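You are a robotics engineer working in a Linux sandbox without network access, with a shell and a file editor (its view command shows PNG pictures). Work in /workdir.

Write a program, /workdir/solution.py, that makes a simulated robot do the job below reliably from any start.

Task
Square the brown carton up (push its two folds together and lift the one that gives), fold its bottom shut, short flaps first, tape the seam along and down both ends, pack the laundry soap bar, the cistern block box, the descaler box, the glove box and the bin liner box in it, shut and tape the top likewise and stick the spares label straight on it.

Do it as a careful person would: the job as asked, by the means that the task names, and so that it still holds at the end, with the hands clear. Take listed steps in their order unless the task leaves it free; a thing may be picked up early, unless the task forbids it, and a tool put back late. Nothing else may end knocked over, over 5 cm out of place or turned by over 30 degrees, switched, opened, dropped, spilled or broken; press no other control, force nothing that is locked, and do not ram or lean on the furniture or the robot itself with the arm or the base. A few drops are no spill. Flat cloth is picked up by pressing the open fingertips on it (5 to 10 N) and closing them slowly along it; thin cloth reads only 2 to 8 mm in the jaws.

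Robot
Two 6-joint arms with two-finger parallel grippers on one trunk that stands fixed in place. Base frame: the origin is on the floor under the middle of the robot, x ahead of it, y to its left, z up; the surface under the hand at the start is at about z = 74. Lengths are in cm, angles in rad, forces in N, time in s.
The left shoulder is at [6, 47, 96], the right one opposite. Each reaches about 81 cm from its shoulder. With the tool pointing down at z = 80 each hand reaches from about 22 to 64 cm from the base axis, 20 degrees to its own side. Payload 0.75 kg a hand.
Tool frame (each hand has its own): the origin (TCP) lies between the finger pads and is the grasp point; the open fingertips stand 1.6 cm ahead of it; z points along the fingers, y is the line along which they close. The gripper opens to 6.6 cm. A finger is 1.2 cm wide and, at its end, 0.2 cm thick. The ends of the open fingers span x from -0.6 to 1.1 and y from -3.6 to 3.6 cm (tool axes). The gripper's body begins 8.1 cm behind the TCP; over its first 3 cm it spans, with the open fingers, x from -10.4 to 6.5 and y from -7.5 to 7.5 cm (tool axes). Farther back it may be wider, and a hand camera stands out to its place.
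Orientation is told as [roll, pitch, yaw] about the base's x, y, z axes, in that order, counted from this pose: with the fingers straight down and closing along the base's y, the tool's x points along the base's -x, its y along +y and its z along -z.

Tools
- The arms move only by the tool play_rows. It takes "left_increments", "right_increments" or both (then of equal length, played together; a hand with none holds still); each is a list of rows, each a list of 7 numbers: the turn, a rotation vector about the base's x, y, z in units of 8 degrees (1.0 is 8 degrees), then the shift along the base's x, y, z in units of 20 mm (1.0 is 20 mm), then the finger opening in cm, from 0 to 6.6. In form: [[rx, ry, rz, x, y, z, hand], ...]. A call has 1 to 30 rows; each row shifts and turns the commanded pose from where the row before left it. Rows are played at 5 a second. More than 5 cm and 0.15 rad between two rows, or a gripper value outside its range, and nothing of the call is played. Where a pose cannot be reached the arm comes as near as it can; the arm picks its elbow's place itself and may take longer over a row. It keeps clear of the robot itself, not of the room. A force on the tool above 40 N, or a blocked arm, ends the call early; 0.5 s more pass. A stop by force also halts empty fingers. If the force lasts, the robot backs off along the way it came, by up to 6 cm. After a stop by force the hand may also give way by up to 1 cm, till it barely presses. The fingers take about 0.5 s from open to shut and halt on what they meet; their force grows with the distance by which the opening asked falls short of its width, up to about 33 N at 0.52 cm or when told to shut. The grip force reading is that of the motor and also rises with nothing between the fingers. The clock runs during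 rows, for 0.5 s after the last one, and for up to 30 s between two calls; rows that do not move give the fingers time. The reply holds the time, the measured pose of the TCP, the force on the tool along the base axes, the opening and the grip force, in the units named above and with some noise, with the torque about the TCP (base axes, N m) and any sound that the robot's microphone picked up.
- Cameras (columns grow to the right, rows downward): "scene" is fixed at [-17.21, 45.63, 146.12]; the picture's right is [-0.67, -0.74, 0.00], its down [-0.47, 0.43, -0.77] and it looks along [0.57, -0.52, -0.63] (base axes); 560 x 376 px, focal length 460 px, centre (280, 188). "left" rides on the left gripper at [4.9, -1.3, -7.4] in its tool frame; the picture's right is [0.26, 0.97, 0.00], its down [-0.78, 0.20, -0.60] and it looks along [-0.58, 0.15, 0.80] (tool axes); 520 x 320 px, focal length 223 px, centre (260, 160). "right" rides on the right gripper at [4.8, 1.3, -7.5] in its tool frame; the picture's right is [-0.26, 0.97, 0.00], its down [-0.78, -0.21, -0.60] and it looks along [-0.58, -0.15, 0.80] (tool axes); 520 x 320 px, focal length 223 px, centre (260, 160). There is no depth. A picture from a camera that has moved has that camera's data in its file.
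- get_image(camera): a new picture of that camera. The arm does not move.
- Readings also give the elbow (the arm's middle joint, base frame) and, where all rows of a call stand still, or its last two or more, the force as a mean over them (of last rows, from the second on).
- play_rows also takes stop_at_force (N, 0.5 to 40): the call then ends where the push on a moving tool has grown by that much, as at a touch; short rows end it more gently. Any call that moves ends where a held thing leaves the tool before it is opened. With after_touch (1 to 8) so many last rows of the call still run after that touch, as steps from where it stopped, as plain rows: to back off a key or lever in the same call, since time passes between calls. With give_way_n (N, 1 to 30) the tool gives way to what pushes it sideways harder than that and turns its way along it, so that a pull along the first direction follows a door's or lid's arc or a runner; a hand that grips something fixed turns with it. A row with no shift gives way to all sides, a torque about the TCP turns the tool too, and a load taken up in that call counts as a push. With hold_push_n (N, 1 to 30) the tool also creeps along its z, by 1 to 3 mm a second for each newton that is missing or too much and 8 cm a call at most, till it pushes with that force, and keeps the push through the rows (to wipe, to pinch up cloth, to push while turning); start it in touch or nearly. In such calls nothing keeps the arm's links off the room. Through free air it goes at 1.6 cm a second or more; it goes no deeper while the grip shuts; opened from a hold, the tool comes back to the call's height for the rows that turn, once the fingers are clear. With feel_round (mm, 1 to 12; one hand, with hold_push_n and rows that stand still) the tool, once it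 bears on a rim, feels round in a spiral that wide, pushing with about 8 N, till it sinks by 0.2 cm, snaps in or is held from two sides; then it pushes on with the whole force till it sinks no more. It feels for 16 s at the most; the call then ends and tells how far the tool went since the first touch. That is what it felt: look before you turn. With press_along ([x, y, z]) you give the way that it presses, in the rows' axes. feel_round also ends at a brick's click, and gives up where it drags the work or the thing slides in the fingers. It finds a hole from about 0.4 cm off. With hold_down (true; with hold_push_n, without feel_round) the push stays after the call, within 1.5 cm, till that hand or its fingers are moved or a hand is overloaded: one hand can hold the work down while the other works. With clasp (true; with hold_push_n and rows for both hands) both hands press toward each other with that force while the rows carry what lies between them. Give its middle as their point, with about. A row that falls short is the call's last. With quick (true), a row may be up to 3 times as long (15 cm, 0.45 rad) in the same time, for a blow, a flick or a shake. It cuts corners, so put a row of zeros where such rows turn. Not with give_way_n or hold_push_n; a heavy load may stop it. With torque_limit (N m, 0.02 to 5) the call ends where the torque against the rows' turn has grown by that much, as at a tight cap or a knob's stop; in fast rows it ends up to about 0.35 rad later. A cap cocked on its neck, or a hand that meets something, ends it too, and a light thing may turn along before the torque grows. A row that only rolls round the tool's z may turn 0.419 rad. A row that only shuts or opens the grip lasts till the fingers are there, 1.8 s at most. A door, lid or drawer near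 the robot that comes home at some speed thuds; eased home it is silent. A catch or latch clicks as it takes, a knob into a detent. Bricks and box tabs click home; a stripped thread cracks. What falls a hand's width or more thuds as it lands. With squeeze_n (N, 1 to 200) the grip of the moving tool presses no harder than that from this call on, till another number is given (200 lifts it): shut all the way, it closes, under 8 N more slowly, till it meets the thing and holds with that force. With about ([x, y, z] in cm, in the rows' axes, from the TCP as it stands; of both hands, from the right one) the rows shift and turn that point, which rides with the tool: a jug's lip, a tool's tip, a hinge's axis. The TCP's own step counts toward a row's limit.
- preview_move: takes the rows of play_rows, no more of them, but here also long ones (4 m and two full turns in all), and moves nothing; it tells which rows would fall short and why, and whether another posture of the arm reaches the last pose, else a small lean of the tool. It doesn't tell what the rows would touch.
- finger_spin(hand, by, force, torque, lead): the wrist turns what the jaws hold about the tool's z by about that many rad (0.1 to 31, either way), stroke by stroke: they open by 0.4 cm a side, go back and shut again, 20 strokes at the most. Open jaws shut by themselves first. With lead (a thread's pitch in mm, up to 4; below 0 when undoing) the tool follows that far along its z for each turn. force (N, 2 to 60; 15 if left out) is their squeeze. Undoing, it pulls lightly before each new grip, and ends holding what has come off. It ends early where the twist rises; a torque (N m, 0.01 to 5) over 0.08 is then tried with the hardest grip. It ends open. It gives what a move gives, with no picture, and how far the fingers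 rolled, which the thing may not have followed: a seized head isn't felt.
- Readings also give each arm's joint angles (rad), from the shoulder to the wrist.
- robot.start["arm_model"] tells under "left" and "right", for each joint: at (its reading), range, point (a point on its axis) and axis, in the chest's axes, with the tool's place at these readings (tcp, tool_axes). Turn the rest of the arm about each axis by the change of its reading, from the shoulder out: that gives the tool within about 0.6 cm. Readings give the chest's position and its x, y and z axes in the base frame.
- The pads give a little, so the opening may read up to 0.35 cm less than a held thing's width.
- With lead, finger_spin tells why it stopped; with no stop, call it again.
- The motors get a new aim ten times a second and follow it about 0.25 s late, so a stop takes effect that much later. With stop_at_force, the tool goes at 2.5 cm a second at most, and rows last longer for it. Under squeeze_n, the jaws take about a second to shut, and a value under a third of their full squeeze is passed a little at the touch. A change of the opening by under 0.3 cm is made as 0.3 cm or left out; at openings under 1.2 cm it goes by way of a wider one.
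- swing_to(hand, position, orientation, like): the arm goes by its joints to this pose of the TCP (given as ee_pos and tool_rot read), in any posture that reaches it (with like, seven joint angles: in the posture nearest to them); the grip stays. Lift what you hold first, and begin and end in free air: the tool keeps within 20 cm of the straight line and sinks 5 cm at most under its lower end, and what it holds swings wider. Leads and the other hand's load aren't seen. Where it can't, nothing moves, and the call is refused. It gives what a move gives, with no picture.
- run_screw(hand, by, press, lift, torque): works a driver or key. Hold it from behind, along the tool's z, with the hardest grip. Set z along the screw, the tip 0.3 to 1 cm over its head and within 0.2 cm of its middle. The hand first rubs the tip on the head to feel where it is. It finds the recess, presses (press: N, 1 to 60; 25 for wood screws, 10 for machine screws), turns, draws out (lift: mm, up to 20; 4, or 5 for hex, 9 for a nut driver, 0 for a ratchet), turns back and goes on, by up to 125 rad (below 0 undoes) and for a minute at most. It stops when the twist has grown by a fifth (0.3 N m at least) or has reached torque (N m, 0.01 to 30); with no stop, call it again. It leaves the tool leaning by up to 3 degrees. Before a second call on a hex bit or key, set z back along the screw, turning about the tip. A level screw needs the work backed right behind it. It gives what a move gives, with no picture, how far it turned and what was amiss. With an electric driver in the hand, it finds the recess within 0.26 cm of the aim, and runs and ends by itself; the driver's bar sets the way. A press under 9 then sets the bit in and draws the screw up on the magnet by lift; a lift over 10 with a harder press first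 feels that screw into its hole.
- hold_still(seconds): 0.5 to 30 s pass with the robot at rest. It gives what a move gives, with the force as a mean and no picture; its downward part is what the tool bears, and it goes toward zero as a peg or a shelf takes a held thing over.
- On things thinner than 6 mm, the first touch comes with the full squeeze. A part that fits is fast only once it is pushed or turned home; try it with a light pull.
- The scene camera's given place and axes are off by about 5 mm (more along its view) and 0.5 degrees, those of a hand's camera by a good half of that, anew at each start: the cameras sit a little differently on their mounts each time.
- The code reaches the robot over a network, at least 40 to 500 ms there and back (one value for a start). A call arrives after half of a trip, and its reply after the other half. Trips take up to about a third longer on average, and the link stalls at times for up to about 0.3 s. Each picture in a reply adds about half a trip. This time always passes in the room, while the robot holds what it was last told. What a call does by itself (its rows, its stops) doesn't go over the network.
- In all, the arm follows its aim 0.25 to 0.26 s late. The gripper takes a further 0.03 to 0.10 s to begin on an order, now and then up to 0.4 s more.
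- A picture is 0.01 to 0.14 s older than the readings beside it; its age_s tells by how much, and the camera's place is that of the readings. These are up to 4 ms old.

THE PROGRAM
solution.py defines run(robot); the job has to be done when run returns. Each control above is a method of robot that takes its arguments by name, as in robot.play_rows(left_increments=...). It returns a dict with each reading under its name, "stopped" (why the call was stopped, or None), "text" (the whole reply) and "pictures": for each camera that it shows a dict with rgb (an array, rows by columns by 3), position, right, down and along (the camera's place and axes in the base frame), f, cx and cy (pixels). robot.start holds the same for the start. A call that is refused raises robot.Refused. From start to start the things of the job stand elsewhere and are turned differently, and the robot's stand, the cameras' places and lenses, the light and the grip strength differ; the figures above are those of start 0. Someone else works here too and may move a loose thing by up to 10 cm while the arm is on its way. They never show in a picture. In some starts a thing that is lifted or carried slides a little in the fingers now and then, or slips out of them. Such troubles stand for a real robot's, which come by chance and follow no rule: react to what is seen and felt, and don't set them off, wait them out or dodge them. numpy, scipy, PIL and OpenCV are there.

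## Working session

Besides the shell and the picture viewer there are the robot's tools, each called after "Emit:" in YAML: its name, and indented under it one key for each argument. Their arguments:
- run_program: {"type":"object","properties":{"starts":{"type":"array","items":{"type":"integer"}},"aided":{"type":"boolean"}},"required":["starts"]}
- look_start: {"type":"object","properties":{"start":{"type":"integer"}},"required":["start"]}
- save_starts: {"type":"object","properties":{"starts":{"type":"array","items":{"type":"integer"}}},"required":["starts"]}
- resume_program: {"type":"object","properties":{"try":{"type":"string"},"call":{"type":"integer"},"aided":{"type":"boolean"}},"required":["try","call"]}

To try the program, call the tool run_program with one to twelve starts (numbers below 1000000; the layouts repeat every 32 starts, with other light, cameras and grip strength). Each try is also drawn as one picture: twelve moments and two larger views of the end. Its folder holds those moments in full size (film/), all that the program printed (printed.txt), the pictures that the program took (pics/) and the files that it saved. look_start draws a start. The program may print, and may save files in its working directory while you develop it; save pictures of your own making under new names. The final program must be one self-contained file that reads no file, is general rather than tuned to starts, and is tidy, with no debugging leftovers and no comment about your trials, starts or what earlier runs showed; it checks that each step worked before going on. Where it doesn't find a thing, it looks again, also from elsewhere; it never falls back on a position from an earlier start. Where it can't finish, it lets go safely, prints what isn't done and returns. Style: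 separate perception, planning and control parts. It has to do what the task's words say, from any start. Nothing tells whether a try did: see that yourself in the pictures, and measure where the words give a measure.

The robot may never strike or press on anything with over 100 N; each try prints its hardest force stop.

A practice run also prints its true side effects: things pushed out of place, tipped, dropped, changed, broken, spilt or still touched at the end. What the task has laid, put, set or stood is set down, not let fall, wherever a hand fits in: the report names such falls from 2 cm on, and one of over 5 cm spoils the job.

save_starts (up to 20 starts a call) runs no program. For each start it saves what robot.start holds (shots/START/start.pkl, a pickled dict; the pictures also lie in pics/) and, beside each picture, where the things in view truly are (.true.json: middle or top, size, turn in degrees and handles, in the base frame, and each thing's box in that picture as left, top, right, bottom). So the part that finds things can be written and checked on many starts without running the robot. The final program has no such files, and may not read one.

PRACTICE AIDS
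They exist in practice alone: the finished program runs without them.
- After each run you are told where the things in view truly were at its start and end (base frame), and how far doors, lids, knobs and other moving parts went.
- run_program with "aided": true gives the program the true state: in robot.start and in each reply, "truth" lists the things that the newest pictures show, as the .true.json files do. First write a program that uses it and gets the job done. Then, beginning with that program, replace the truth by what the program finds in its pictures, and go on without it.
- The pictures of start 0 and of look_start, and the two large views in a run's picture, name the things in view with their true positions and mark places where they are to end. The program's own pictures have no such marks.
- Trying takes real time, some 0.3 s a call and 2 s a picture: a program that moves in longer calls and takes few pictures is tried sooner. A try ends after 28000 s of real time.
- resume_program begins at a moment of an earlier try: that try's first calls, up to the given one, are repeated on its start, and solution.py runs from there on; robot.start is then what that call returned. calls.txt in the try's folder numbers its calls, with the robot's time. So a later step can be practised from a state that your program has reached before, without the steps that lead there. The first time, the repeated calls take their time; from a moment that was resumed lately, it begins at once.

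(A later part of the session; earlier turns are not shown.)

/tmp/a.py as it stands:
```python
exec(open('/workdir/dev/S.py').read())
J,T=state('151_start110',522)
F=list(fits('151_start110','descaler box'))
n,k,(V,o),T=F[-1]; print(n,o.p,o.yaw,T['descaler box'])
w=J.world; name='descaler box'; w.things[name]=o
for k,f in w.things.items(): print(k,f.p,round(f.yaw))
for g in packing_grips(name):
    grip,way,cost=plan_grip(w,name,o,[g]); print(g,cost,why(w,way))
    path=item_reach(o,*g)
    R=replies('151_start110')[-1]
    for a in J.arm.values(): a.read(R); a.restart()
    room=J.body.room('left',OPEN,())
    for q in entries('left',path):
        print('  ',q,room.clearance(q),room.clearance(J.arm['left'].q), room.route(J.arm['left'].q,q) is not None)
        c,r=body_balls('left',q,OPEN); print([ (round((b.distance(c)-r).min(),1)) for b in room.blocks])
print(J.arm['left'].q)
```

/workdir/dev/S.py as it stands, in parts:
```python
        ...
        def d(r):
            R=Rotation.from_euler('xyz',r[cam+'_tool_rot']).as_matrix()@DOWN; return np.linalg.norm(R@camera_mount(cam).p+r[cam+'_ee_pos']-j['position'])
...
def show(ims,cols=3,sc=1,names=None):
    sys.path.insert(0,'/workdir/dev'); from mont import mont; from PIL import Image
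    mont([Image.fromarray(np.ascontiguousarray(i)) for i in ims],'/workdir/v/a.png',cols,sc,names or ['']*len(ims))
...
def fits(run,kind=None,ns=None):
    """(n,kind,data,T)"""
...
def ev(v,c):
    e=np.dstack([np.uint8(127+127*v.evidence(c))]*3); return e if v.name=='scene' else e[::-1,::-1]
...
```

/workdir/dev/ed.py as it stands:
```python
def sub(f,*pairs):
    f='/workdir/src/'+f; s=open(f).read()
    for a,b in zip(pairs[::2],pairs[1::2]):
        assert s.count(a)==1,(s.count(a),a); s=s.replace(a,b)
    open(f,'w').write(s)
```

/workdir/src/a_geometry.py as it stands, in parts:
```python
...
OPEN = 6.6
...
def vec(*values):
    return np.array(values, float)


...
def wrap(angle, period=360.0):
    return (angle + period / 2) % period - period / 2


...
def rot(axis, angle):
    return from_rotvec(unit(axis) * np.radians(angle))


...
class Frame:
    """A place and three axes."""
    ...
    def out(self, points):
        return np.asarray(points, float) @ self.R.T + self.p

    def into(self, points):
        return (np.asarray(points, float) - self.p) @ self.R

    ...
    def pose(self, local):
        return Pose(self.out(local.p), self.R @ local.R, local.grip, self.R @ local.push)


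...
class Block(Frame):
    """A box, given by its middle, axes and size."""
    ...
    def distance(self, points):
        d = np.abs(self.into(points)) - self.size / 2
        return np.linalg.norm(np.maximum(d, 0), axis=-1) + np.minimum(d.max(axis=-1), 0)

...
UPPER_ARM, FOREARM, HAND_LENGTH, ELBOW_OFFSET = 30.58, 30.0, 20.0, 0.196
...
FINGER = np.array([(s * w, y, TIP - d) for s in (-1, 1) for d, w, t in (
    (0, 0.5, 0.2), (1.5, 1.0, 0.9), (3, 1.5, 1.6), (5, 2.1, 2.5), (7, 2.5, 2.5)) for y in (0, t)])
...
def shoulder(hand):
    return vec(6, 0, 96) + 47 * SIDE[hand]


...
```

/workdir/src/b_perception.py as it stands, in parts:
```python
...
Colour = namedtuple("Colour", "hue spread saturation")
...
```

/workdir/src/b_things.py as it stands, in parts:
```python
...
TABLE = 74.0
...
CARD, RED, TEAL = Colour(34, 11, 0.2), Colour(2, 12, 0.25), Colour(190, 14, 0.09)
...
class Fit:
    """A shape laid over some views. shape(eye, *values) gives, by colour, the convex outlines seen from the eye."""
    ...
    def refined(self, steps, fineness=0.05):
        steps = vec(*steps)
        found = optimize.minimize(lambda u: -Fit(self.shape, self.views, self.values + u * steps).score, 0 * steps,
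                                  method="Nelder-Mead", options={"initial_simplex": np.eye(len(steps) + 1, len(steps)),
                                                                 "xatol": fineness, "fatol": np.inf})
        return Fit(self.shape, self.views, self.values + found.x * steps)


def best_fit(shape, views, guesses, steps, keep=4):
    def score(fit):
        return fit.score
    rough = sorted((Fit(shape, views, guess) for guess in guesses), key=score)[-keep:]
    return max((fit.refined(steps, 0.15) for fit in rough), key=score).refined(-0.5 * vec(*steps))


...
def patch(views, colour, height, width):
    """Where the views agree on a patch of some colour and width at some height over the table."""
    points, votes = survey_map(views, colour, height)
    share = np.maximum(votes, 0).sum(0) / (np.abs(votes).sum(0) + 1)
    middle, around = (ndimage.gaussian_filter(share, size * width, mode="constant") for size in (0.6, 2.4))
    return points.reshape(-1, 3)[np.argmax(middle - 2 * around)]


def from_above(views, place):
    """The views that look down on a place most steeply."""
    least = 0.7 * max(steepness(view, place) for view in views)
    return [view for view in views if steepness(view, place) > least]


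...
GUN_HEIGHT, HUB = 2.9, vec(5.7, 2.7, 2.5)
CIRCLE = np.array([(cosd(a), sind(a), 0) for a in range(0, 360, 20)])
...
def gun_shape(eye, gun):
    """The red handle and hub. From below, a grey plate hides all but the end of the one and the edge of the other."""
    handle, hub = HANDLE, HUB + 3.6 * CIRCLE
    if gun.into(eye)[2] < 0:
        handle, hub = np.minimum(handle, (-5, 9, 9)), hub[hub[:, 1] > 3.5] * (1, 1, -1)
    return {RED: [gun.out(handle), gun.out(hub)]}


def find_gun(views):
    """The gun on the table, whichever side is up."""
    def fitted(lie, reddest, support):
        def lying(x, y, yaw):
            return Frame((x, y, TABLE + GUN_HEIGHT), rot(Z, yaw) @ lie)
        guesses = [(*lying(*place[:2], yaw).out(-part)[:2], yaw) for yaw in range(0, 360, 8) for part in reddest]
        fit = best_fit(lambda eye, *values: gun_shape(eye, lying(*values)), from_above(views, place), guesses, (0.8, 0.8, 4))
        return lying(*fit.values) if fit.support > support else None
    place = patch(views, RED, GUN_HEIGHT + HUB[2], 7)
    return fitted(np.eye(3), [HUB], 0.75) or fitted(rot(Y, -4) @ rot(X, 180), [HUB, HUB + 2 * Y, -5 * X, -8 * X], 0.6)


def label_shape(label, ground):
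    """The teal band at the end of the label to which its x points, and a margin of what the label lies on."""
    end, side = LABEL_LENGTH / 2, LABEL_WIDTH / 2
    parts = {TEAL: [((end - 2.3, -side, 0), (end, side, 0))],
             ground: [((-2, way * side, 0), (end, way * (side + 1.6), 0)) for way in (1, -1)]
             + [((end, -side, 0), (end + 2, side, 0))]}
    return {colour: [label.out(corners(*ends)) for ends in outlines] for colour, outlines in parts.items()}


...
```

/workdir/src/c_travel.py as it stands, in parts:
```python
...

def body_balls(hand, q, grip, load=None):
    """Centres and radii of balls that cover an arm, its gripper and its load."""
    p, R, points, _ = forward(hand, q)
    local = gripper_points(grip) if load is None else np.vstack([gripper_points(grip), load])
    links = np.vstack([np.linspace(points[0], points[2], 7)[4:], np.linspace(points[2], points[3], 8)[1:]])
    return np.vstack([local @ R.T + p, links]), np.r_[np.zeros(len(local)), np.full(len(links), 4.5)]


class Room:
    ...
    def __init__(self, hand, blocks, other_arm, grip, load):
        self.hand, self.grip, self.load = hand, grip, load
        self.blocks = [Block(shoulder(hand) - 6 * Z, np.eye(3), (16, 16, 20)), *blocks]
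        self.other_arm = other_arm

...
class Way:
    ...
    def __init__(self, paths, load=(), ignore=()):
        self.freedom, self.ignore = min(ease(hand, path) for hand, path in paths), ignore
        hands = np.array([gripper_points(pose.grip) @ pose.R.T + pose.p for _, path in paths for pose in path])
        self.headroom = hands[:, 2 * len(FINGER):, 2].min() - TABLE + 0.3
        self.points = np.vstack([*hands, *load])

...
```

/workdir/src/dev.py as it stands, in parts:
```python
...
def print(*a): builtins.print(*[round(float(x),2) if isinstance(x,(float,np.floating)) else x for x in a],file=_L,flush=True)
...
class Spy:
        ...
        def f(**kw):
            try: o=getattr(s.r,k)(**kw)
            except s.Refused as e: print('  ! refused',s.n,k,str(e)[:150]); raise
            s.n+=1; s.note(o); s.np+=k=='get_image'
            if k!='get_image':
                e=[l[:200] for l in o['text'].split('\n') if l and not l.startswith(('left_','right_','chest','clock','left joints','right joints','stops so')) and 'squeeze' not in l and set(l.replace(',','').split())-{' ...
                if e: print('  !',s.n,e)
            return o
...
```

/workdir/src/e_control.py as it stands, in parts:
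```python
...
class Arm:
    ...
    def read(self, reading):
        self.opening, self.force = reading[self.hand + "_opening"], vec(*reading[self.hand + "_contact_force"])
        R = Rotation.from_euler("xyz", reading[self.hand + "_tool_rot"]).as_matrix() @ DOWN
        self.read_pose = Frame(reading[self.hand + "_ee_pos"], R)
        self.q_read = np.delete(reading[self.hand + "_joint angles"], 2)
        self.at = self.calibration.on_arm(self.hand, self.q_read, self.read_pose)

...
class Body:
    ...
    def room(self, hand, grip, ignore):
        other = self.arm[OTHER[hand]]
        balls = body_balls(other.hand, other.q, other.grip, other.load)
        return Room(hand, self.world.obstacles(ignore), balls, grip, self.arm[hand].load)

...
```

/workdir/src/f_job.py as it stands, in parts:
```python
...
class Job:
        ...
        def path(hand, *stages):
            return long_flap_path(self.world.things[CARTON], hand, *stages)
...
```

```bash
cd /workdir && export OMP_NUM_THREADS=1 && cat >> /tmp/a.py <<'E'
q=vec(0.66,-0.19,2.81,1.75,-0.38,-1.11)
c,r=body_balls('left',q,OPEN); d=room.blocks[0].distance(c)-r; i=np.argsort(d)[:5]; print(len(c),i,d[i],c[i],r[i])
E
python3 /tmp/a.py | tail -7; cat dev/plantest.py; sed -n '/^FINGER/,/^def shoulder/p' src/a_geometry.py
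```

```text
(-1.2, 33, 180) inf [f-1.00 h5.3 ]
[-0.25  0.05  2.12  0.36  1.2  -0.61]
210 [209 208 194 170 195] [-0.31  0.35  0.66  0.8   0.81] [[ 17.95  37.72 100.57]
 [ 16.27  39.03 104.28]
 [ 13.45  40.88 100.66]
 [ 13.63  38.55 100.67]
 [ 14.81  40.98  98.56]] [4.5 4.5 0.  0.  0. ]
exec(open('/workdir/dev/S.py').read())
ims=[];nm=[]
for n in (list(map(int,sys.argv[1:])) or range(32)):
    w=world_of(n); t0=time.time(); o=[]; im0=world_map(w)
    P=carton_places(w); R=[gun_way(w.things[GUN]),work_way(*P.values())]
    def park(name,ways=(),depth=0):
        grip,way,c=plan_grip(w,name,w.things[name],ANY_GRIP)
        for b in way.blocked_by(w) if depth<1 else (): park(b,[way,*ways],depth+1)
        grip,way,c=plan_grip(w,name,w.things[name],ANY_GRIP)
        try: s=plan_parking(w,name,grip,[*ways,*R]); o.append(f'{name[:3]}{grip[:2] if any(grip[:2]) else ""}{f"!{c:.1f}"+why(w,way) if c>.05 else ""}>{np.linalg.norm(s.p-w.things[name].p):.0f}'); w.things[name]=s
        except Failure as e: o.append('FAIL '+name); w.things[name].p[1]+=300
    def clear(*ways):
        B=[(b,way) for way in ways for b in way.blocked_by(w)]
        for b,way in B:
            if b in way.blocked_by(w): park(b,ways)
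        return bool(B)
    goal=None
    for _ in range(12):
        flat=w.things[FLAT]; (bed,skew),way,c=plan_squaring(w,P['bottom'])
        if c>=FEASIBLE and (goal is None or alike(flat,goal,3,5)):
            goal,sl,c2=plan_sliding(w,P['bottom']); o.append(f'slide({c:.1f}) {flat.p[:2].round()}{flat.yaw:.0f}>{goal.p[:2]}{goal.yaw:.0f} {c2:.1f}')
        if clear(way if c<FEASIBLE else sl,*R): continue
        if c<FEASIBLE: break
        w.things[FLAT]=goal
    o.append(f'sk{skew} {c:.1f}'+(why(w,way) if c>.6 else '')+f' gt{gun_turn(w.things[GUN])}')
    im=world_map(w,[(r.points,(255,200,120)) for r in R])
    del w.things[FLAT]; ch=[('gun',R[0]),('work',R[1])]
    for tag,c,lean in (('top',on_bottom(P['top']),66),('bot',upturned(P['bottom']),78)):
        st=taping_path(c.rim,GUN_IN_TOOL,sum(taping_keys(c.rim,lean,{}).values(),[]))
        ch.append((tag,Way([('right',st),('left',long_flap_path(c,'left',*long_flap_keys('left',0))),('right',long_flap_path(c,'right','draw','crease','hold'))],[Frame(*p[:2]).out(GUN_IN_TOOL.out(GUN_BODY)) for p in st])))
    for tag,x in ch:
        if x.cost(w)>.6+1.2*(tag=='gun'): o.append(f'{tag}:{x.cost(w):.1f}'+why(w,x))
    w.things[CARTON]=on_bottom(P['packing']); o.append('|')
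    for name in ITEMS:
        if plan_grip(w,name,w.things[name],packing_grips(name))[2]>.4: park(name)
        del w.things[name]
    print(n,f't{time.time()-t0:.0f}',*o,flush=True); ims+=[im0,im]; nm+=[str(n)]*2
if len(ims)<=24: show(ims,4,1,nm)
FINGER = np.array([(s * w, y, TIP - d) for s in (-1, 1) for d, w, t in (
    (0, 0.5, 0.2), (1.5, 1.0, 0.9), (3, 1.5, 1.6), (5, 2.1, 2.5), (7, 2.5, 2.5)) for y in (0, t)])


def gripper_points(grip):
    finger = FINGER + Y * grip / 2
    return np.vstack([finger, finger * (1, -1, 1), GRIPPER_BODY])


def shoulder(hand):
```

```bash
cd /workdir && export OMP_NUM_THREADS=1 && (timeout 550 python3 dev/plantest.py > /tmp/plan0.txt &) ; sleep 5; PYTHONPATH=dev python3 - <<'E'
from ed import sub
sub('c_travel.py','''def body_balls(hand, q, grip, load=None):''','''LINK_RADIUS = 4.5


def pedestal(hand):
    return Block(shoulder(hand) - 6 * Z, np.eye(3), (16, 16, 20))


def body_balls(hand, q, grip, load=None):''',
'np.full(len(links), 4.5)','np.full(len(links), LINK_RADIUS)',
'[Block(shoulder(hand) - 6 * Z, np.eye(3), (16, 16, 20)), *blocks]','[pedestal(hand), *blocks]',
'''        self.headroom = hands[:, 2 * len(FINGER):, 2].min() - TABLE + 0.3
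''','''        wrists = [pedestal(hand).distance([pose.p - HAND_LENGTH * pose.R[:, 2] for pose in path]) for hand, path in paths]
        self.headroom = 0.3 + min(hands[:, 2 * len(FINGER):, 2].min() - TABLE, np.concatenate(wrists).min() - LINK_RADIUS)
''')
E
timeout 550 python3 dev/plantest.py > /tmp/plan1.txt; sleep 5; diff <(sed 's/ t[0-9]* / /' /tmp/plan0.txt) <(sed 's/ t[0-9]* / /' /tmp/plan1.txt); wc -l /tmp/plan?.txt
```

```text
1,32c1,32
< 0 glo>14 sk0 0.0 gt15 top:1.0[f0.39 h9.6 plat0.8] | bin(0, 15)>5
< 1 lau>28 bin>5 sk12 0.0 gt0 top:1.0[f0.39 h9.6 plat0.8] |
< 2 lau(-2, 30)>16 bin>27 sk12 0.0 gt15 top:1.0[f0.39 h9.6 plat0.8] | des>0
< 3 lau>32 glo>3 sk0 0.0 gt21 top:1.0[f0.39 h9.6 plat0.8] | cis>2
< 4 slide(30.9) [ 40. -12.]-107>[ 39. -16.]-107 1.1 glo>10 bin>10 sk0 0.1 gt0 top:1.0[f0.39 h9.6 plat0.8] | lau>0
< 5 lau>5 bin>4 sk0 0.0 gt27 top:1.0[f0.39 h9.6 plat0.8] |
< 6 lau>7 sk12 0.0 gt15 top:1.0[f0.39 h9.6 plat0.8] | bin!6.1[f0.44 h10.6 tape gu0.1]>3
< 7 slide(31.3) [ 35. -13.]-102>[ 39. -16.]-102 1.0 glo>8 bin>9 sk0 0.0 gt0 top:1.0[f0.39 h9.6 plat0.8] | des>1
< 8 slide(37.5) [ 31. -17.]-87>[ 35. -20.]-87 1.0 glo>11 bin>11 sk0 0.0 gt0 top:1.0[f0.39 h9.6 plat0.8] | lau!0.8[f0.62 h10.0 carton0.9]>1
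< 9 slide(31.6) [ 35. -13.]-70>[ 35. -16.]-90 0.7 glo>29 des(2, 0)>5 sk0 0.0 gt13 top:1.0[f0.39 h9.6 plat0.8] |
< 10 glo>4 bin(-2, 15)!4.9[f0.34 h8.6 tape gu0.2]>25 sk0 0.0 gt0 work:1.4[f0.23 h9.3 plat1.0 label f0.7] top:1.0[f0.39 h9.6 plat0.8] | des>1
< 11 cis>4 bin>12 sk12 0.0 gt19 top:1.0[f0.39 h9.6 plat0.8] | des(2, 0)>2
< 12 slide(3.9) [ 38. -16.]-103>[ 35. -16.]-90 0.5 glo>6 lau>19 glo>3 sk0 0.0 gt0 top:1.0[f0.39 h9.6 plat0.8] |
< 13 lau>13 glo>12 bin>31 sk0 0.0 gt35 top:1.0[f0.34 h9.6 plat0.8] | des>1
< 14 lau>6 glo>6 sk12 0.0 gt25 top:1.0[f0.34 h9.6 plat0.8] |
< 15 bin>9 sk-12 0.4 gt0 top:1.0[f0.39 h9.6 plat0.8] |
< 16 slide(inf) [ 48. -23.]-99>[ 39.5 -20. ]-99 1.5 lau>19 glo>27 bin(-2, 30)!0.1[f0.23 h6.3 tape gu1.2]>26 sk0 0.0 gt0 work:5.5[f0.22 h9.3 label f0.1] top:1.0[f0.32 h9.6 plat0.8] | des>1
< 17 slide(11.5) [ 39. -12.]-92>[ 37. -14.]-92 1.0 glo>29 bin>15 slide(11.0) [ 39. -12.]-92>[ 37. -14.]-92 0.0 sk0 0.0 gt15 top:1.0[f0.39 h9.6 plat0.8] | lau>3 des>0
< 18 lau>5 glo>32 bin(-2, 30)!0.2[f0.23 h6.3 tape gu1.1]>27 sk0 0.0 gt19 top:1.0[f0.34 h9.6 plat0.8] |
< 19 lau>21 bin(-2, 15)!2.2[f0.40 h8.6 tape gu0.6]>24 sk12 0.0 gt0 top:1.0[f0.39 h9.6 plat0.8] |
< 20 slide(48.3) [33. -9.]-101>[ 39. -14.]-101 0.5 glo>32 sk0 0.0 gt27 top:1.0[f0.39 h9.6 plat0.8] |
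< 21 glo>7 bin>5 sk0 0.0 gt13 top:1.0[f0.39 h9.6 plat0.8] | des>1
< 22 lau>19 glo>33 sk0 0.0 gt27 top:1.0[f0.39 h9.6 plat0.8] |
< 23 slide(14.6) [ 40. -17.]-101>[ 37. -22.]-101 1.5 glo>15 bin>10 sk12 0.3 gt0 top:1.0[f0.39 h9.6 plat0.8] | lau(0, 30)!0.6[f0.42 h5.7 carton0.9]>28
< 24 bin>7 sk12 0.0 gt0 top:1.0[f0.39 h9.6 plat0.8] | des(-2, 15)!0.1[f0.38 h8.2 plat1.1]>2
< 25 slide(inf) [41. -8.]-177>[ 35. -14.]-90 1.1 lau(2, 0)>22 bin>11 glo>2 sk0 0.1 gt9 top:1.0[f0.39 h9.6 plat0.8] |
< 26 lau>27 glo>4 sk0 0.0 gt0 top:1.0[f0.39 h9.6 plat0.8] | cis(-2, 15)!5.3[f0.37 h7.6 plat0.1]>3
< 27 glo>11 sk12 0.0 gt11 top:1.0[f0.39 h9.6 plat0.8] | des>1 bin(-2, 0)>2
< 28 bin>5 sk12 0.0 gt0 top:1.0[f0.39 h9.6 plat0.8] | cis(-2, 0)>1
< 29 lau>17 bin>24 sk0 0.0 gt0 top:1.0[f0.39 h9.6 plat0.8] |
< 30 lau>23 glo>26 bin(-2, 15)!3.3[f0.27 h8.6 tape gu0.4]>17 sk12 0.0 gt0 top:1.0[f0.39 h9.6 plat0.8] |
< 31 bin>7 lau>25 sk0 0.0 gt0 work:6.1[f0.22 h9.3 plat1.0 label f0.1] top:1.0[f0.32 h9.6 plat0.8] | des>1
---
> 0 glo>14 sk0 0.0 gt15 top:1.0[f0.39 h9.2 plat0.8] | bin(0, 15)>5
> 1 lau>28 bin>5 sk12 0.0 gt0 top:1.0[f0.39 h9.2 plat0.8] |
> 2 lau(-2, 30)>16 bin>27 sk12 0.0 gt15 top:1.0[f0.39 h9.2 plat0.8] | des>0
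> 3 lau>32 glo>3 sk0 0.0 gt21 top:1.0[f0.39 h9.2 plat0.8] | cis>2
> 4 slide(30.9) [ 40. -12.]-107>[ 39. -16.]-107 1.1 glo>10 bin>10 sk0 0.1 gt0 top:1.0[f0.39 h9.2 plat0.8] | lau>0
> 5 lau>5 bin>4 sk0 0.0 gt27 top:1.0[f0.39 h9.2 plat0.8] |
> 6 lau>7 sk12 0.0 gt15 top:1.0[f0.39 h9.2 plat0.8] | bin!6.1[f0.44 h10.6 tape gu0.1]>3
> 7 slide(31.3) [ 35. -13.]-102>[ 39. -16.]-102 1.0 glo>8 bin>9 sk0 0.0 gt0 top:1.0[f0.39 h9.2 plat0.8] | des>1
> 8 slide(37.5) [ 31. -17.]-87>[ 35. -20.]-87 1.0 glo>11 bin>11 sk0 0.0 gt0 top:1.0[f0.39 h9.2 plat0.8] | lau!0.8[f0.62 h10.0 carton0.9]>1
> 9 slide(31.6) [ 35. -13.]-70>[ 35. -16.]-90 0.7 glo>29 des(2, 0)>5 sk0 0.0 gt13 top:1.0[f0.39 h9.2 plat0.8] |
> 10 glo>4 bin(-2, 15)!4.9[f0.34 h8.6 tape gu0.2]>25 sk0 0.0 gt0 work:1.4[f0.23 h9.3 plat1.0 label f0.7] top:1.0[f0.39 h9.2 plat0.8] | des>1
> 11 cis>4 bin>12 sk12 0.0 gt19 top:1.0[f0.39 h9.2 plat0.8] | des(2, 0)>2
> 12 slide(3.9) [ 38. -16.]-103>[ 35. -16.]-90 0.5 glo>6 lau>19 glo>3 sk0 0.0 gt0 top:1.0[f0.39 h9.2 plat0.8] |
> 13 lau>13 glo>12 bin>31 sk0 0.0 gt35 top:1.0[f0.34 h7.7 plat0.8] | des>1
> 14 lau>6 glo>6 sk12 0.0 gt25 top:1.0[f0.34 h7.7 plat0.8] |
> 15 bin>9 sk-12 0.4 gt0 top:1.0[f0.39 h9.2 plat0.8] |
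> 16 slide(inf) [ 48. -23.]-99>[ 39.5 -20. ]-99 1.5 lau>19 glo>27 bin(-2, 30)!0.1[f0.23 h6.3 tape gu1.2]>26 sk0 0.0 gt0 work:5.5[f0.22 h9.3 label f0.1] top:1.0[f0.32 h7.2 plat0.8] | des>1
> 17 slide(11.5) [ 39. -12.]-92>[ 37. -14.]-92 1.0 glo>29 bin>15 slide(11.0) [ 39. -12.]-92>[ 37. -14.]-92 0.0 sk0 0.0 gt15 top:1.0[f0.39 h9.2 plat0.8] | lau>3 des>0
> 18 lau>5 glo>32 bin(-2, 30)!0.2[f0.23 h6.3 tape gu1.1]>27 sk0 0.0 gt19 top:1.0[f0.34 h7.7 plat0.8] |
> 19 lau>21 bin(-2, 15)!2.2[f0.40 h8.6 tape gu0.6]>24 sk12 0.0 gt0 top:1.0[f0.39 h9.2 plat0.8] |
> 20 slide(48.3) [33. -9.]-101>[ 39. -14.]-101 0.5 glo>32 sk0 0.0 gt27 top:1.0[f0.39 h9.2 plat0.8] |
> 21 glo>7 bin>5 sk0 0.0 gt13 top:1.0[f0.39 h9.2 plat0.8] | des>1
> 22 lau>19 glo>33 sk0 0.0 gt27 top:1.0[f0.39 h9.2 plat0.8] |
> 23 slide(14.6) [ 40. -17.]-101>[ 37. -22.]-101 1.5 glo>15 bin>10 sk12 0.3 gt0 top:1.0[f0.39 h9.2 plat0.8] | lau(0, 30)!0.6[f0.42 h5.7 carton0.9]>28
> 24 bin>7 sk12 0.0 gt0 top:1.0[f0.39 h9.2 plat0.8] | des(-2, 15)!0.1[f0.38 h7.8 plat1.1]>2
> 25 slide(inf) [41. -8.]-177>[ 35. -14.]-90 1.1 lau(2, 0)>22 bin>11 glo>2 sk0 0.1 gt9 top:1.0[f0.39 h9.2 plat0.8] |
> 26 lau>27 glo>4 sk0 0.0 gt0 top:1.0[f0.39 h9.2 plat0.8] | cis(-2, 15)!5.3[f0.37 h7.6 plat0.1]>3
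> 27 glo>11 sk12 0.0 gt11 top:1.0[f0.39 h9.2 plat0.8] | des>1 bin(-2, 0)>2
> 28 bin>5 sk12 0.0 gt0 top:1.0[f0.39 h9.2 plat0.8] | cis(-2, 0)>1
> 29 lau>17 bin>24 sk0 0.0 gt0 top:1.0[f0.39 h9.2 plat0.8] |
> 30 lau>23 glo>26 bin(-2, 15)!3.3[f0.27 h8.6 tape gu0.4]>17 sk12 0.0 gt0 top:1.0[f0.39 h9.2 plat0.8] |
> 31 bin>7 lau>25 sk0 0.0 gt0 work:6.1[f0.22 h9.3 plat1.0 label f0.1] top:1.0[f0.32 h7.1 plat0.8] | des>1
  32 /tmp/plan0.txt
  32 /tmp/plan1.txt
  64 total
```

```bash
cd /workdir && export OMP_NUM_THREADS=1 && PYTHONPATH=dev python3 - <<'E'
from ed import sub
s=open('src/b_things.py').read()
a=s.index('def find_gun(views):'); b=s.index('def label_shape')
new='''def find_gun(views):
    """The gun on the table: the right side up, upside down, or standing on its roll with the handle at some slope."""
    def fitted(roll, pitch, height):
        def lying(x, y, yaw, pitch=pitch):
            R = rot(Z, yaw) @ rot(Y, pitch) @ rot(X, roll)
            return Frame((x, y, TABLE + height - R[2, :2] @ HUB[:2]), R)
        guesses = [(*lying(*place[:2], yaw).out(-part)[:2], yaw) for yaw in range(0, 360, 8) for part in (HUB, -5 * X, -9 * X)]
        fit = best_fit(lambda eye, *values: gun_shape(eye, lying(*values)), from_above(views, place), guesses, (0.8, 0.8, 4))
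        if abs(roll) == 90:
            fit = Fit(fit.shape, fit.views, (*fit.values, pitch)).refined((0.8, 0.8, 4, 8))
        return fit, lying(*fit.values)
    place = patch(views, RED, GUN_HEIGHT + HUB[2], 7)
    return [fitted(*lie) for lie in GUN_LIES]


'''
open('/tmp/fg.py','w').write('GUN_LIES = [(0, 0, 2.9), (180, -4, 3.3), (-90, -21, 5.4), (-90, 0, 5.4), (90, -7, 6.1)]\n'+new)
E
cat > dev/guntest.py <<'E'
exec(open('/workdir/dev/S.py').read()); exec(open('/tmp/fg.py').read())
for run in sys.argv[2:]:
    for n,k,(V,o),T in fits(run,'tape gun'):
        g=T['red tape gun']
        if sys.argv[1]=='odd' and g['tilt']<20 and len(V)<9: continue
        t=time.time(); r=find_gun(V); t=time.time()-t
        best=max(range(len(r)),key=lambda i:r[i][0].score); f=r[best][1]
        print(run,n,len(V),'tilt',g['tilt'],'n',g['n']-n,' '.join(f'{a.score:.0f}/{a.support:.2f}' for a,_ in r),'best',best,(f.out(-7.25*X)-g['handles'][0]).round(1),round(wrap(f.yaw-g['yaw'])),f'{t:.0f}s',flush=True)
E
(timeout 500 python3 dev/guntest.py odd 151_start111 134_start52 > /tmp/g1.txt &) ; timeout 500 python3 dev/guntest.py odd 151_start109 | head -24; cat /tmp/g1.txt
```

```text
151_start109 52 21 tilt 0 n 0 5973/0.98 2345/0.82 2688/0.83 1620/0.71 3032/0.81 best 0 [0.5 0.1 0. ] 0 1s
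151_start109 735 3 tilt 90 n 0 0/0.00 -66/0.00 202/0.57 225/0.59 -678/0.00 best 3 [0.3 0.4 6.1] -1 1s
151_start109 752 8 tilt 90 n -3 4031/0.69 4312/0.87 5872/0.96 4952/0.83 6211/0.92 best 4 [ 0.8  0.3 -0.9] 3 2s
151_start109 758 3 tilt 90 n 0 1794/0.86 1664/0.84 2306/0.87 992/0.90 2364/0.86 best 4 [2.7 1.6 2.6] 143 1s
151_start109 763 3 tilt 90 n 0 1905/0.61 2375/0.90 3290/0.93 2727/0.95 3098/0.80 best 2 [0.1 0.  0.2] -4 1s
151_start109 770 3 tilt 90 n -3 2182/0.64 2468/0.87 3432/0.89 2842/0.89 3417/0.79 best 2 [0.2 0.  0.4] 4 1s
151_start109 775 3 tilt 90 n 0 2394/0.93 2097/0.87 1900/0.73 2739/0.85 2923/0.90 best 4 [1.6 0.9 2.4] 158 1s
151_start109 783 3 tilt 90 n 0 7116/0.98 5831/0.99 7167/0.89 6676/0.95 7937/0.98 best 4 [1.1 0.  1.4] 173 1s
151_start109 788 3 tilt 90 n 0 3779/0.78 3595/0.98 4696/0.96 3432/0.93 4410/0.86 best 2 [0.2 0.1 0.2] 0 1s
151_start109 807 3 tilt 90 n -3 2255/0.63 2823/0.94 3623/0.89 3258/0.96 3425/0.83 best 2 [ 0.1 -0.   0.6] 2 1s
151_start109 812 3 tilt 90 n 0 2120/0.93 1864/0.86 1765/0.71 644/0.69 2648/0.89 best 4 [2.  1.3 2.3] 151 1s
151_start109 820 3 tilt 90 n 0 6991/0.98 5798/0.99 7011/0.89 6596/0.95 7824/0.98 best 4 [1.1 0.  1.3] 174 1s
151_start109 825 3 tilt 90 n 0 3949/0.80 3666/0.98 4768/0.97 4779/0.96 4452/0.86 best 3 [0.2 0.  0.2] -2 1s
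151_start109 844 3 tilt 90 n -3 2258/0.64 2888/0.96 3589/0.90 3321/0.96 3556/0.81 best 2 [0.3 0.  0.2] 3 1s
151_start109 849 3 tilt 90 n 0 2104/0.92 1853/0.85 1897/0.78 2620/0.87 2704/0.89 best 4 [2.1 1.2 2.5] 152 1s
151_start109 857 3 tilt 90 n 0 6970/0.98 5754/0.99 6966/0.89 6553/0.95 7785/0.98 best 4 [1.1 0.  1.3] 175 1s
151_start109 862 3 tilt 90 n 0 4081/0.80 3702/0.98 4836/0.96 4732/0.97 4748/0.93 best 2 [0.3 0.1 0.3] 2 1s
151_start109 881 3 tilt 90 n -3 2295/0.64 2809/0.95 3619/0.90 3228/0.93 3454/0.79 best 2 [0.2 0.  0.4] 4 1s
151_start109 886 3 tilt 90 n 0 2039/0.89 1828/0.85 1720/0.70 707/0.71 2682/0.89 best 4 [2.  1.4 2.5] 151 1s
151_start109 894 3 tilt 90 n 0 6931/0.98 5758/0.99 6957/0.89 6561/0.95 7780/0.98 best 4 [1.2 0.  1.3] 174 1s
151_start109 899 3 tilt 90 n 0 4246/0.82 3720/0.98 4866/0.96 4618/0.96 4579/0.86 best 2 [0.3 0.1 0.3] -1 1s
151_start111 52 21 tilt 0 n 0 8858/0.99 3171/0.84 4491/0.89 2483/0.90 3844/0.80 best 0 [ 0.1 -0.2  0. ] 0 1s
151_start111 240 3 tilt 90 n 0 355/0.85 213/0.73 376/0.88 378/0.88 326/0.86 best 3 [ 0.6  0.2 -0.6] -2 0s
151_start111 241 1 tilt 90 n 0 356/0.86 213/0.73 374/0.88 377/0.88 326/0.86 best 3 [ 0.5  0.1 -0.4] -2 0s
151_start111 248 3 tilt 90 n 0 2385/0.62 2011/0.90 6192/0.98 6208/0.98 1668/0.63 best 3 [-0.  -0.3  0. ] 0 1s
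151_start111 257 3 tilt 90 n 0 6428/0.88 3636/0.84 10159/0.99 10168/0.99 4053/0.79 best 3 [ 0.  -0.4  0.1] 0 1s
151_start111 264 3 tilt 90 n 0 6136/0.80 3596/0.78 10536/0.98 10535/0.98 3627/0.70 best 2 [ 0.1 -0.5  0.2] -1 1s
151_start111 271 3 tilt 90 n 0 6009/0.79 3573/0.77 10403/0.98 10404/0.98 3490/0.69 best 3 [ 0.  -0.4  0.2] -1 1s
151_start111 278 3 tilt 90 n 0 6144/0.80 3633/0.78 10545/0.98 10539/0.98 3701/0.71 best 2 [ 0.  -0.4  0.1] -1 1s
134_start52 52 21 tilt 0 n 0 8943/0.99 3460/0.82 4876/0.88 1378/0.68 3961/0.83 best 0 [ 0.4 -0.1  0. ] 0 1s
134_start52 602 3 tilt 90 n 0 1433/0.69 1000/0.74 2859/0.95 2752/0.93 2749/0.94 best 2 [ 0.3 -0.3  0.1] -2 1s
134_start52 607 3 tilt 90 n 0 3173/0.66 2633/0.95 5505/0.97 3106/0.93 3345/0.86 best 2 [ 0.2 -0.   0. ] 0 1s
134_start52 616 3 tilt 90 n 0 2206/0.66 2072/0.84 4374/0.97 2647/0.84 2665/0.83 best 2 [0.2 0.1 0.1] 0 1s
134_start52 621 3 tilt 90 n 0 3804/0.88 3027/0.98 4590/0.97 2860/0.84 3603/0.93 best 2 [ 0.2 -0.   0.1] -6 1s
134_start52 626 3 tilt 90 n 0 1112/0.61 1349/0.87 2343/0.94 1664/0.86 1479/0.75 best 2 [0.2 0.2 0.1] 1 0s
134_start52 631 3 tilt 90 n 0 4194/0.81 3536/0.91 5388/0.97 3897/0.88 4361/0.94 best 2 [ 0.2 -0.   0.1] -3 1s
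134_start52 636 3 tilt 90 n 0 2195/0.62 2226/0.89 4260/0.96 2415/0.84 2444/0.78 best 2 [ 0.2 -0.   0.1] 0 1s
```

```bash
cd /workdir && export OMP_NUM_THREADS=1 && cat > /tmp/a.py <<'E'
exec(open('/workdir/dev/S.py').read())
ims=[]
for run,ns in (('151_start109',(775,783)),('151_start111',(257,)),('134_start52',(607,))):
    for n,k,(V,o),T in fits(run,'tape gun',ns):
        for v in V[:2]: ims+=[v.rgb[::-1,::-1],ev(v,CARD)]
show(ims,4,0.7)
E
python3 /tmp/a.py; sed -n '/def evidence/,/def covered/p;/def covered/,/^$/p' src/b_perception.py; grep -n "def overhead_poses" -A8 src/d_plan.py
```

```text
    def evidence(self, colour):
        """For each pixel: 1 if it has the colour, 0 if the black robot may hide it, else below 0."""
        if colour not in self.known:
            hue, saturation, light = cv2.split(self.hsv)
            has = (np.abs(wrap(hue - colour.hue)) <= colour.spread) & (saturation >= colour.saturation)
            dark = (light < 0.55) & (saturation * light < 0.12)
            has = cv2.morphologyEx(np.uint8(has & ~dark), cv2.MORPH_CLOSE, np.ones((7, 7)))
            self.known[colour] = cv2.GaussianBlur(np.float32(np.where(has, 1, -AGAINST * ~dark)), (0, 0), 1.5)
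        return self.known[colour]

    def ahead(self, points):
        """The corners of that part of a convex solid which is ahead of the camera."""
        depth = self.into(points)[:, 2:] - 1.5
        front = depth[:, 0] > 0
        cuts = [points[front] + (p - points[front]) * depth[front] / (depth[front] - d)
                for p, d in zip(points[~front], depth[~front])]
        return np.vstack([points[front], *cuts])

    def covered(self, colour, outlines):
    def covered(self, colour, outlines):
        """The evidence in the pixels that convex outlines cover."""
        hulls = [self.project(points) for points in map(self.ahead, outlines) if len(points)]
        if not hulls:
            return np.zeros(0)
        corners = np.vstack(hulls)
        low, high = (np.clip(ends, 0, self.rgb.shape[1::-1]).astype(int) for ends in (corners.min(0), corners.max(0) + 2))
        if (low >= high).any():
            return np.zeros(0)
        canvas = np.zeros((high - low)[::-1], np.uint8)
        for hull in hulls:
            cv2.fillConvexPoly(canvas, cv2.convexHull(np.int32(16 * (hull - low))), 1, shift=4)
        return self.evidence(colour)[low[1]:high[1], low[0]:high[0]][canvas.view(bool)]

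467:def overhead_poses(hand, target):
468-    """Poses that look down on a place from either side, the steepest first."""
469-    inward = unit((shoulder(hand) - target) * (1, 1, 0))
470-    return [gaze(hand, target + height * Z + back * rot(Z, aside) @ inward, target)
471-            for height, back in ((22, 10), (32, 11), (22, 16), (22, 22), (32, 22)) for aside in (45, -45)]
472-
473-
474-def look_in_poses(rim):
475-    """Poses from which the right hand's camera sees all of the open carton's floor."""
```

View /workdir/v/a.png

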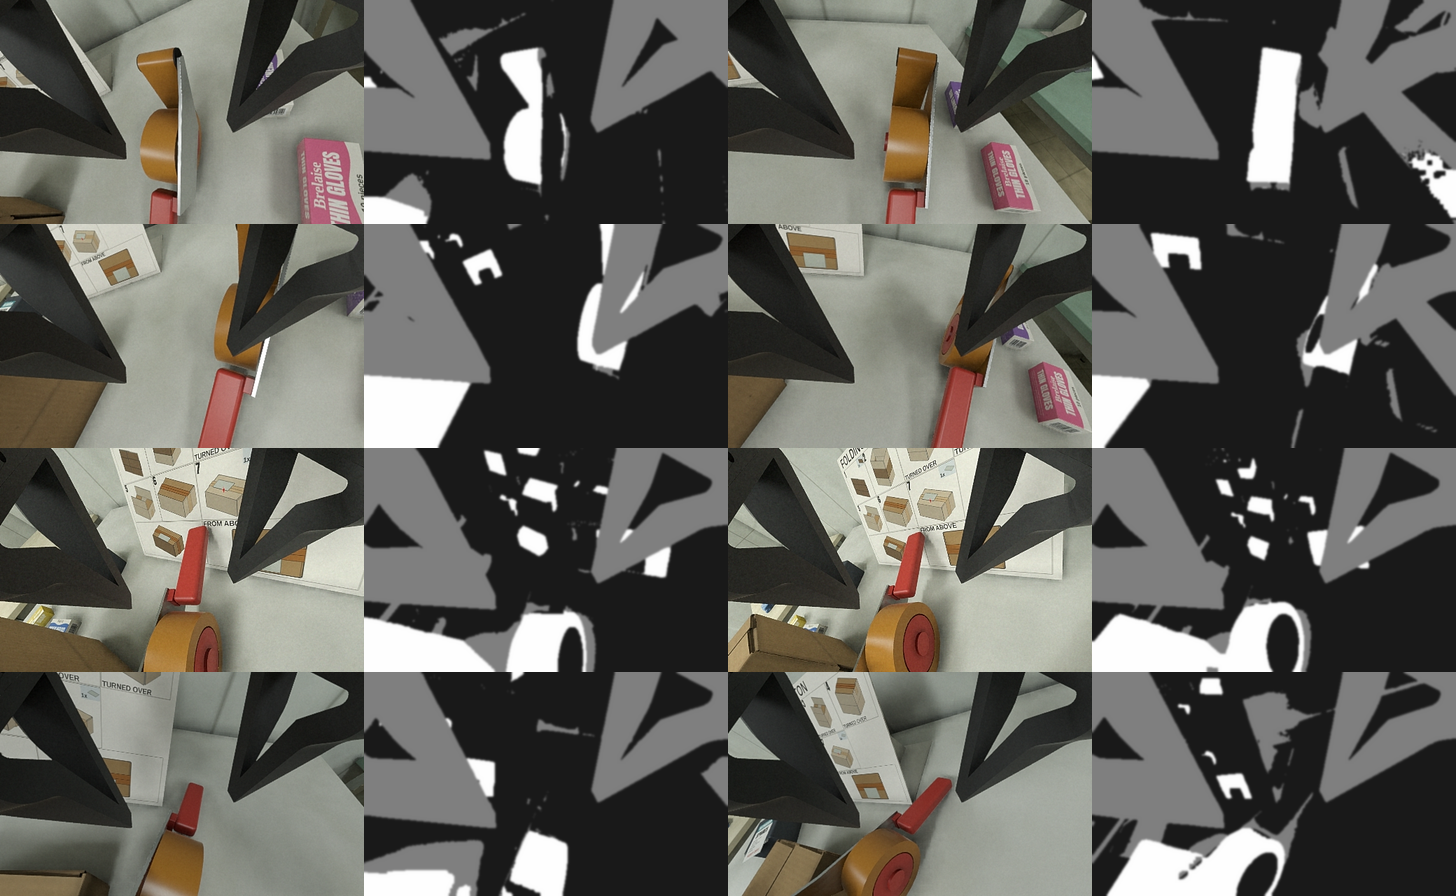

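```bash
cd /workdir && export OMP_NUM_THREADS=1 && cat > /tmp/fg.py <<'E'
GUN_LIES = [(0, 0, 2.9), (180, -4, 3.3), (-90, -21, 5.4), (-90, 0, 5.4)]
WARM=Colour(18,28,0.2)
ROLL = np.vstack([HUB * (1, 1, side) + 5.3 * CIRCLE for side in (1, -1)])
def whole(eye,gun):
    return {**gun_shape(eye,gun), WARM:[gun.out(ROLL[ROLL[:,1]>3.5] if gun.into(eye)[2]<-8 else ROLL)]}
def find_gun(views):
    def fitted(roll, pitch, height):
        def lying(x, y, yaw):
            R = rot(Z, yaw) @ rot(Y, pitch) @ rot(X, roll)
            return Frame((x, y, TABLE + height - R[2, :2] @ HUB[:2]), R)
        guesses = [(*lying(*place[:2], yaw).out(-part)[:2], yaw) for yaw in range(0, 360, 8) for part in (HUB, -5 * X, -9 * X)]
        fit = best_fit(lambda eye, *values: gun_shape(eye, lying(*values)), from_above(views, place), guesses, (0.8, 0.8, 4))
        fit2 = best_fit(lambda eye, *values: whole(eye, lying(*values)), from_above(views, place), guesses, (0.8, 0.8, 4))
        return fit2, lying(*fit2.values)
    place = patch(views, RED, GUN_HEIGHT + HUB[2], 7)
    return [fitted(*lie) for lie in GUN_LIES]
E
sed -i '/ fit = best_fit/d' /tmp/fg.py
cat > dev/guntest.py <<'E'
exec(open('/workdir/dev/S.py').read()); exec(open('/tmp/fg.py').read())
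E=[]
for run in sys.argv[1:]:
  try:
    for n,k,(V,o),T in fits(os.path.basename(run),'tape gun'):
        g=T['red tape gun']
        r=find_gun(V)
        best=max(range(len(r)),key=lambda i:r[i][0].score); f=r[best][1]; e=f.out(-7.25*X)-g['handles'][0]; y=wrap(f.yaw-g['yaw'])
        tilt=np.degrees(np.arccos(f.R[2,2])); sc=[a.score for a,_ in r]; kinds=[0,1,2,2]; second=max(s for s,k in zip(sc,kinds) if k!=kinds[best])
        bad=abs(tilt-g['tilt'])>20 or np.linalg.norm(e)>1.2 or abs(y)>5
        if not bad: E.append((*e[:2],y,r[best][0].support,best,*((o.out(-7.25*X)-g['handles'][0])[:2] if o else (9,9))))
        if bad or r[best][0].support<.8 or second>.85*sc[best]: print('BAD' if bad else '   ',os.path.basename(run),n,len(V),'tilt',g['tilt'],'n',g['n']-n,' '.join(f'{a.score:.0f}/{a.support:.2f}' for a,_ in r),'best',best,e.round(1),round(y),'old',o is not None,flush=True)
  except Exception as x: print(run,repr(x)[:80])
E=np.array(E); print(len(E),np.bincount(E[:,4].astype(int))); U=E[(E[:,4]==0)&(abs(E[:,5])<2)]; print(U.mean(0),U.std(0))
E
(timeout 560 python3 dev/guntest.py runs/151_* runs/134_start52 runs/138_* > /tmp/g1.txt &) ; timeout 560 python3 dev/guntest.py runs/145_* runs/148_* runs/14[0-46-7]_* | head -44; sleep 20; cat /tmp/g1.txt
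```

```text
BAD 145_start64 245 3 tilt 90 n -1 1756/0.86 880/0.85 1984/0.92 2273/0.94 best 3 [ 4.1  3.9 -4.6] 26 old True
BAD 145_start64 246 1 tilt 90 n -2 1755/0.85 882/0.85 1986/0.92 2268/0.94 best 3 [ 4.3  3.9 -4.6] 26 old True
96 [96]
[-0.05 -0.03 -0.31  0.99  0.   -0.02 -0.02] [0.39 0.12 0.38 0.   0.   0.39 0.12]
BAD 151_start109 735 3 tilt 90 n 0 0/0.00 4188/0.63 13714/0.78 13646/0.78 best 2 [1.5 1.3 0.1] -8 old False
BAD 151_start109 763 3 tilt 90 n 0 4095/0.62 3261/0.74 6310/0.87 5559/0.73 best 2 [0.2 0.2 0.1] 5 old True
BAD 151_start109 770 3 tilt 90 n -3 7631/0.62 7377/0.67 10799/0.65 9808/0.61 best 2 [-6.7  4.4  0.1] 156 old True
BAD 151_start109 775 3 tilt 90 n 0 2394/0.93 2097/0.88 6930/0.76 7052/0.75 best 3 [0.4 0.7 4.9] -2 old True
BAD 151_start109 807 3 tilt 90 n -3 7088/0.63 4196/0.73 8610/0.75 7948/0.70 best 2 [-4.1 -0.3  0.1] -129 old True
BAD 151_start109 812 3 tilt 90 n 0 2120/0.93 2167/0.59 9481/0.76 8462/0.71 best 2 [-0.2 -1.9  0.1] 10 old True
BAD 151_start109 844 3 tilt 90 n -3 7078/0.63 6506/0.66 8179/0.75 7221/0.68 best 2 [-3.7  0.3  0.1] -134 old True
BAD 151_start109 849 3 tilt 90 n 0 2104/0.92 2263/0.59 10410/0.78 9562/0.74 best 2 [-0.1 -1.1  0.1] 6 old True
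BAD 151_start109 881 3 tilt 90 n -3 6974/0.63 3638/0.68 7888/0.75 6980/0.69 best 2 [-3.9 -0.3  0.1] -130 old True
BAD 151_start109 886 3 tilt 90 n 0 2039/0.89 2237/0.59 9842/0.77 7608/0.76 best 2 [-0.1 -1.4  0.1] 8 old True
BAD 151_start111 240 3 tilt 90 n 0 436/0.63 313/0.62 420/0.84 395/0.88 best 0 [-7.6 -4.5 -5.6] -176 old True
BAD 151_start111 241 1 tilt 90 n 0 439/0.63 314/0.63 421/0.83 394/0.88 best 0 [-7.6 -4.5 -5.6] -176 old True
BAD 151_start111 248 3 tilt 90 n 0 7204/0.64 6051/0.75 11670/0.80 13115/0.85 best 3 [ 0.4 -1.   1.3] -7 old True
BAD 134_start52 621 3 tilt 90 n 0 3817/0.88 3016/0.94 4872/0.91 2031/0.69 best 2 [ 0.3 -0.2  0.1] -6 old True
```

```bash
cd /workdir && export OMP_NUM_THREADS=1 && sed -i 's/        return fit2, lying(\*fit2.values)/        fit2.score=Fit(lambda eye: whole(eye,lying(*fit2.values)),fit2.views,()).score\n        return fit2, lying(*fit2.values)/' /tmp/fg.py; L=$(grep -l "fetch_gun\|none.*tape gun" runs/1[2-5]*/log.txt | xargs -n1 dirname | grep -v start57); ODD=1 timeout 570 python3 dev/guntest.py $L 2>/dev/null| cut -c1-150 | head -30; dev/s 145_start64 | head -30 | cut -c1-200
```

```text
    125_start38 226 3 tilt 174 n 0 -5268/0.34 965/0.75 -3637/0.56 -1936/0.29 best 1 [ 0.3 -0.2  0.3] 0 old False
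    125_start38 253 3 tilt 176 n 0 -6297/0.33 2233/0.80 -3788/0.58 -2796/0.20 best 1 [-0.1 -0.2  0.3] 0 old False
    125_start38 273 9 tilt 176 n -20 -5338/0.26 3377/0.65 -3405/0.42 -3772/0.20 best 1 [ 0.2 -0.9  0.3] 0 old False
BAD 125_start38 279 3 tilt 176 n -26 -5245/0.29 2768/0.75 -2826/0.56 -667/0.55 best 1 [ 0.1 -2.9  0.3] -3 old False
BAD 125_start38 299 10 tilt 176 n -46 -6108/0.22 3931/0.65 -3447/0.43 -2343/0.24 best 1 [ 0.4 -3.5  0.3] -2 old False
    125_start38 305 3 tilt 175 n -1 -4055/0.32 4822/0.74 -3535/0.54 -4930/0.25 best 1 [-0.1 -0.3  0.3] 0 old False
    125_start38 326 10 tilt 175 n -22 -4078/0.41 3413/0.67 -3515/0.54 -2699/0.46 best 1 [ 0.3 -0.5  0.3] 0 old False
BAD 134_start52 621 3 tilt 90 n 0 3804/0.88 3029/0.98 4790/0.97 895/0.78 best 2 [ 0.2 -0.   0.1] -6 old True
BAD 145_start64 245 3 tilt 90 n -1 1309/0.76 319/0.70 1940/0.81 2247/0.89 best 3 [ 3.8  4.  -4.6] 26 old True
BAD 145_start64 246 1 tilt 90 n -2 1317/0.76 317/0.70 1963/0.81 2234/0.89 best 3 [ 3.8  4.1 -4.6] 26 old True
    151_start109 735 3 tilt 90 n 0 0/0.00 -1855/0.00 9575/0.57 9449/0.58 best 2 [0.2 0.3 0.1] 0 old False
BAD 151_start109 758 3 tilt 90 n 0 1794/0.86 1664/0.84 1664/0.81 927/0.91 best 0 [ 2.9  1.7 -0.3] 145 old True
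BAD 151_start109 775 3 tilt 90 n 0 2394/0.93 2097/0.87 -6653/0.70 2214/0.74 best 0 [ 1.2  0.1 -0.3] -178 old True
BAD 151_start109 783 3 tilt 90 n 0 7116/0.98 5831/0.99 9104/0.91 3773/0.66 best 2 [ 2.8 -0.9  0.1] -2 old True
BAD 151_start109 812 3 tilt 90 n 0 2120/0.93 1864/0.86 -9151/0.68 686/0.69 best 0 [ 1.1 -0.1 -0.3] -176 old True
BAD 151_start109 820 3 tilt 90 n 0 6991/0.98 5798/0.99 9167/0.90 3625/0.65 best 2 [ 2.7 -1.   0.1] -2 old True
BAD 151_start109 849 3 tilt 90 n 0 2104/0.92 1853/0.85 -9659/0.69 2249/0.78 best 3 [2.4 1.7 4.9] 144 old True
BAD 151_start109 857 3 tilt 90 n 0 6970/0.98 5754/0.99 9001/0.90 3774/0.66 best 2 [ 2.9 -1.   0.1] -2 old True
BAD 151_start109 886 3 tilt 90 n 0 2039/0.89 1828/0.85 -8837/0.69 429/0.71 best 0 [ 1.7  1.2 -0.3] 164 old True
BAD 151_start109 894 3 tilt 90 n 0 6931/0.98 5758/0.99 9191/0.90 3819/0.67 best 2 [ 2.7 -0.9  0.1] -2 old True
BAD 151_start111 240 3 tilt 90 n 0 374/0.85 199/0.73 356/0.86 364/0.88 best 0 [ 5.4  4.  -5.6] -1 old True
BAD 151_start111 241 1 tilt 90 n 0 379/0.86 203/0.73 346/0.86 375/0.88 best 0 [ 4.9  4.  -5.6] 0 old True
BAD 151_start111 248 3 tilt 90 n 0 1059/0.62 3257/0.90 9172/0.68 11105/0.85 best 3 [-1.2 -0.4  1.3] 3 old True
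29 [ 0  8 17  4]
[nan nan nan nan nan nan nan] [nan nan nan nan nan nan nan]
== 145_start64 246 605.4
157/S5 ! 229 ['heard: thud', 'stopped in row 27 (right hand): the held thing left the tool']
 Trying again: a move ended early (stopped in row 27 (right hand): the held thing left the tool).
 f 246 tape gu (73.6 -5.0 178) e(2.4 4.1 46)
 246 fetch_gun
 EXC Failure('the right arm finds no way to where it has to go') [('shut_and_tape', 2155), ('tape_seam', 2290), ('take_gun', 2247), ('settle_gun', 2227), ('fetch_gun', 2216), ('move_gun', 2204), ('app
```

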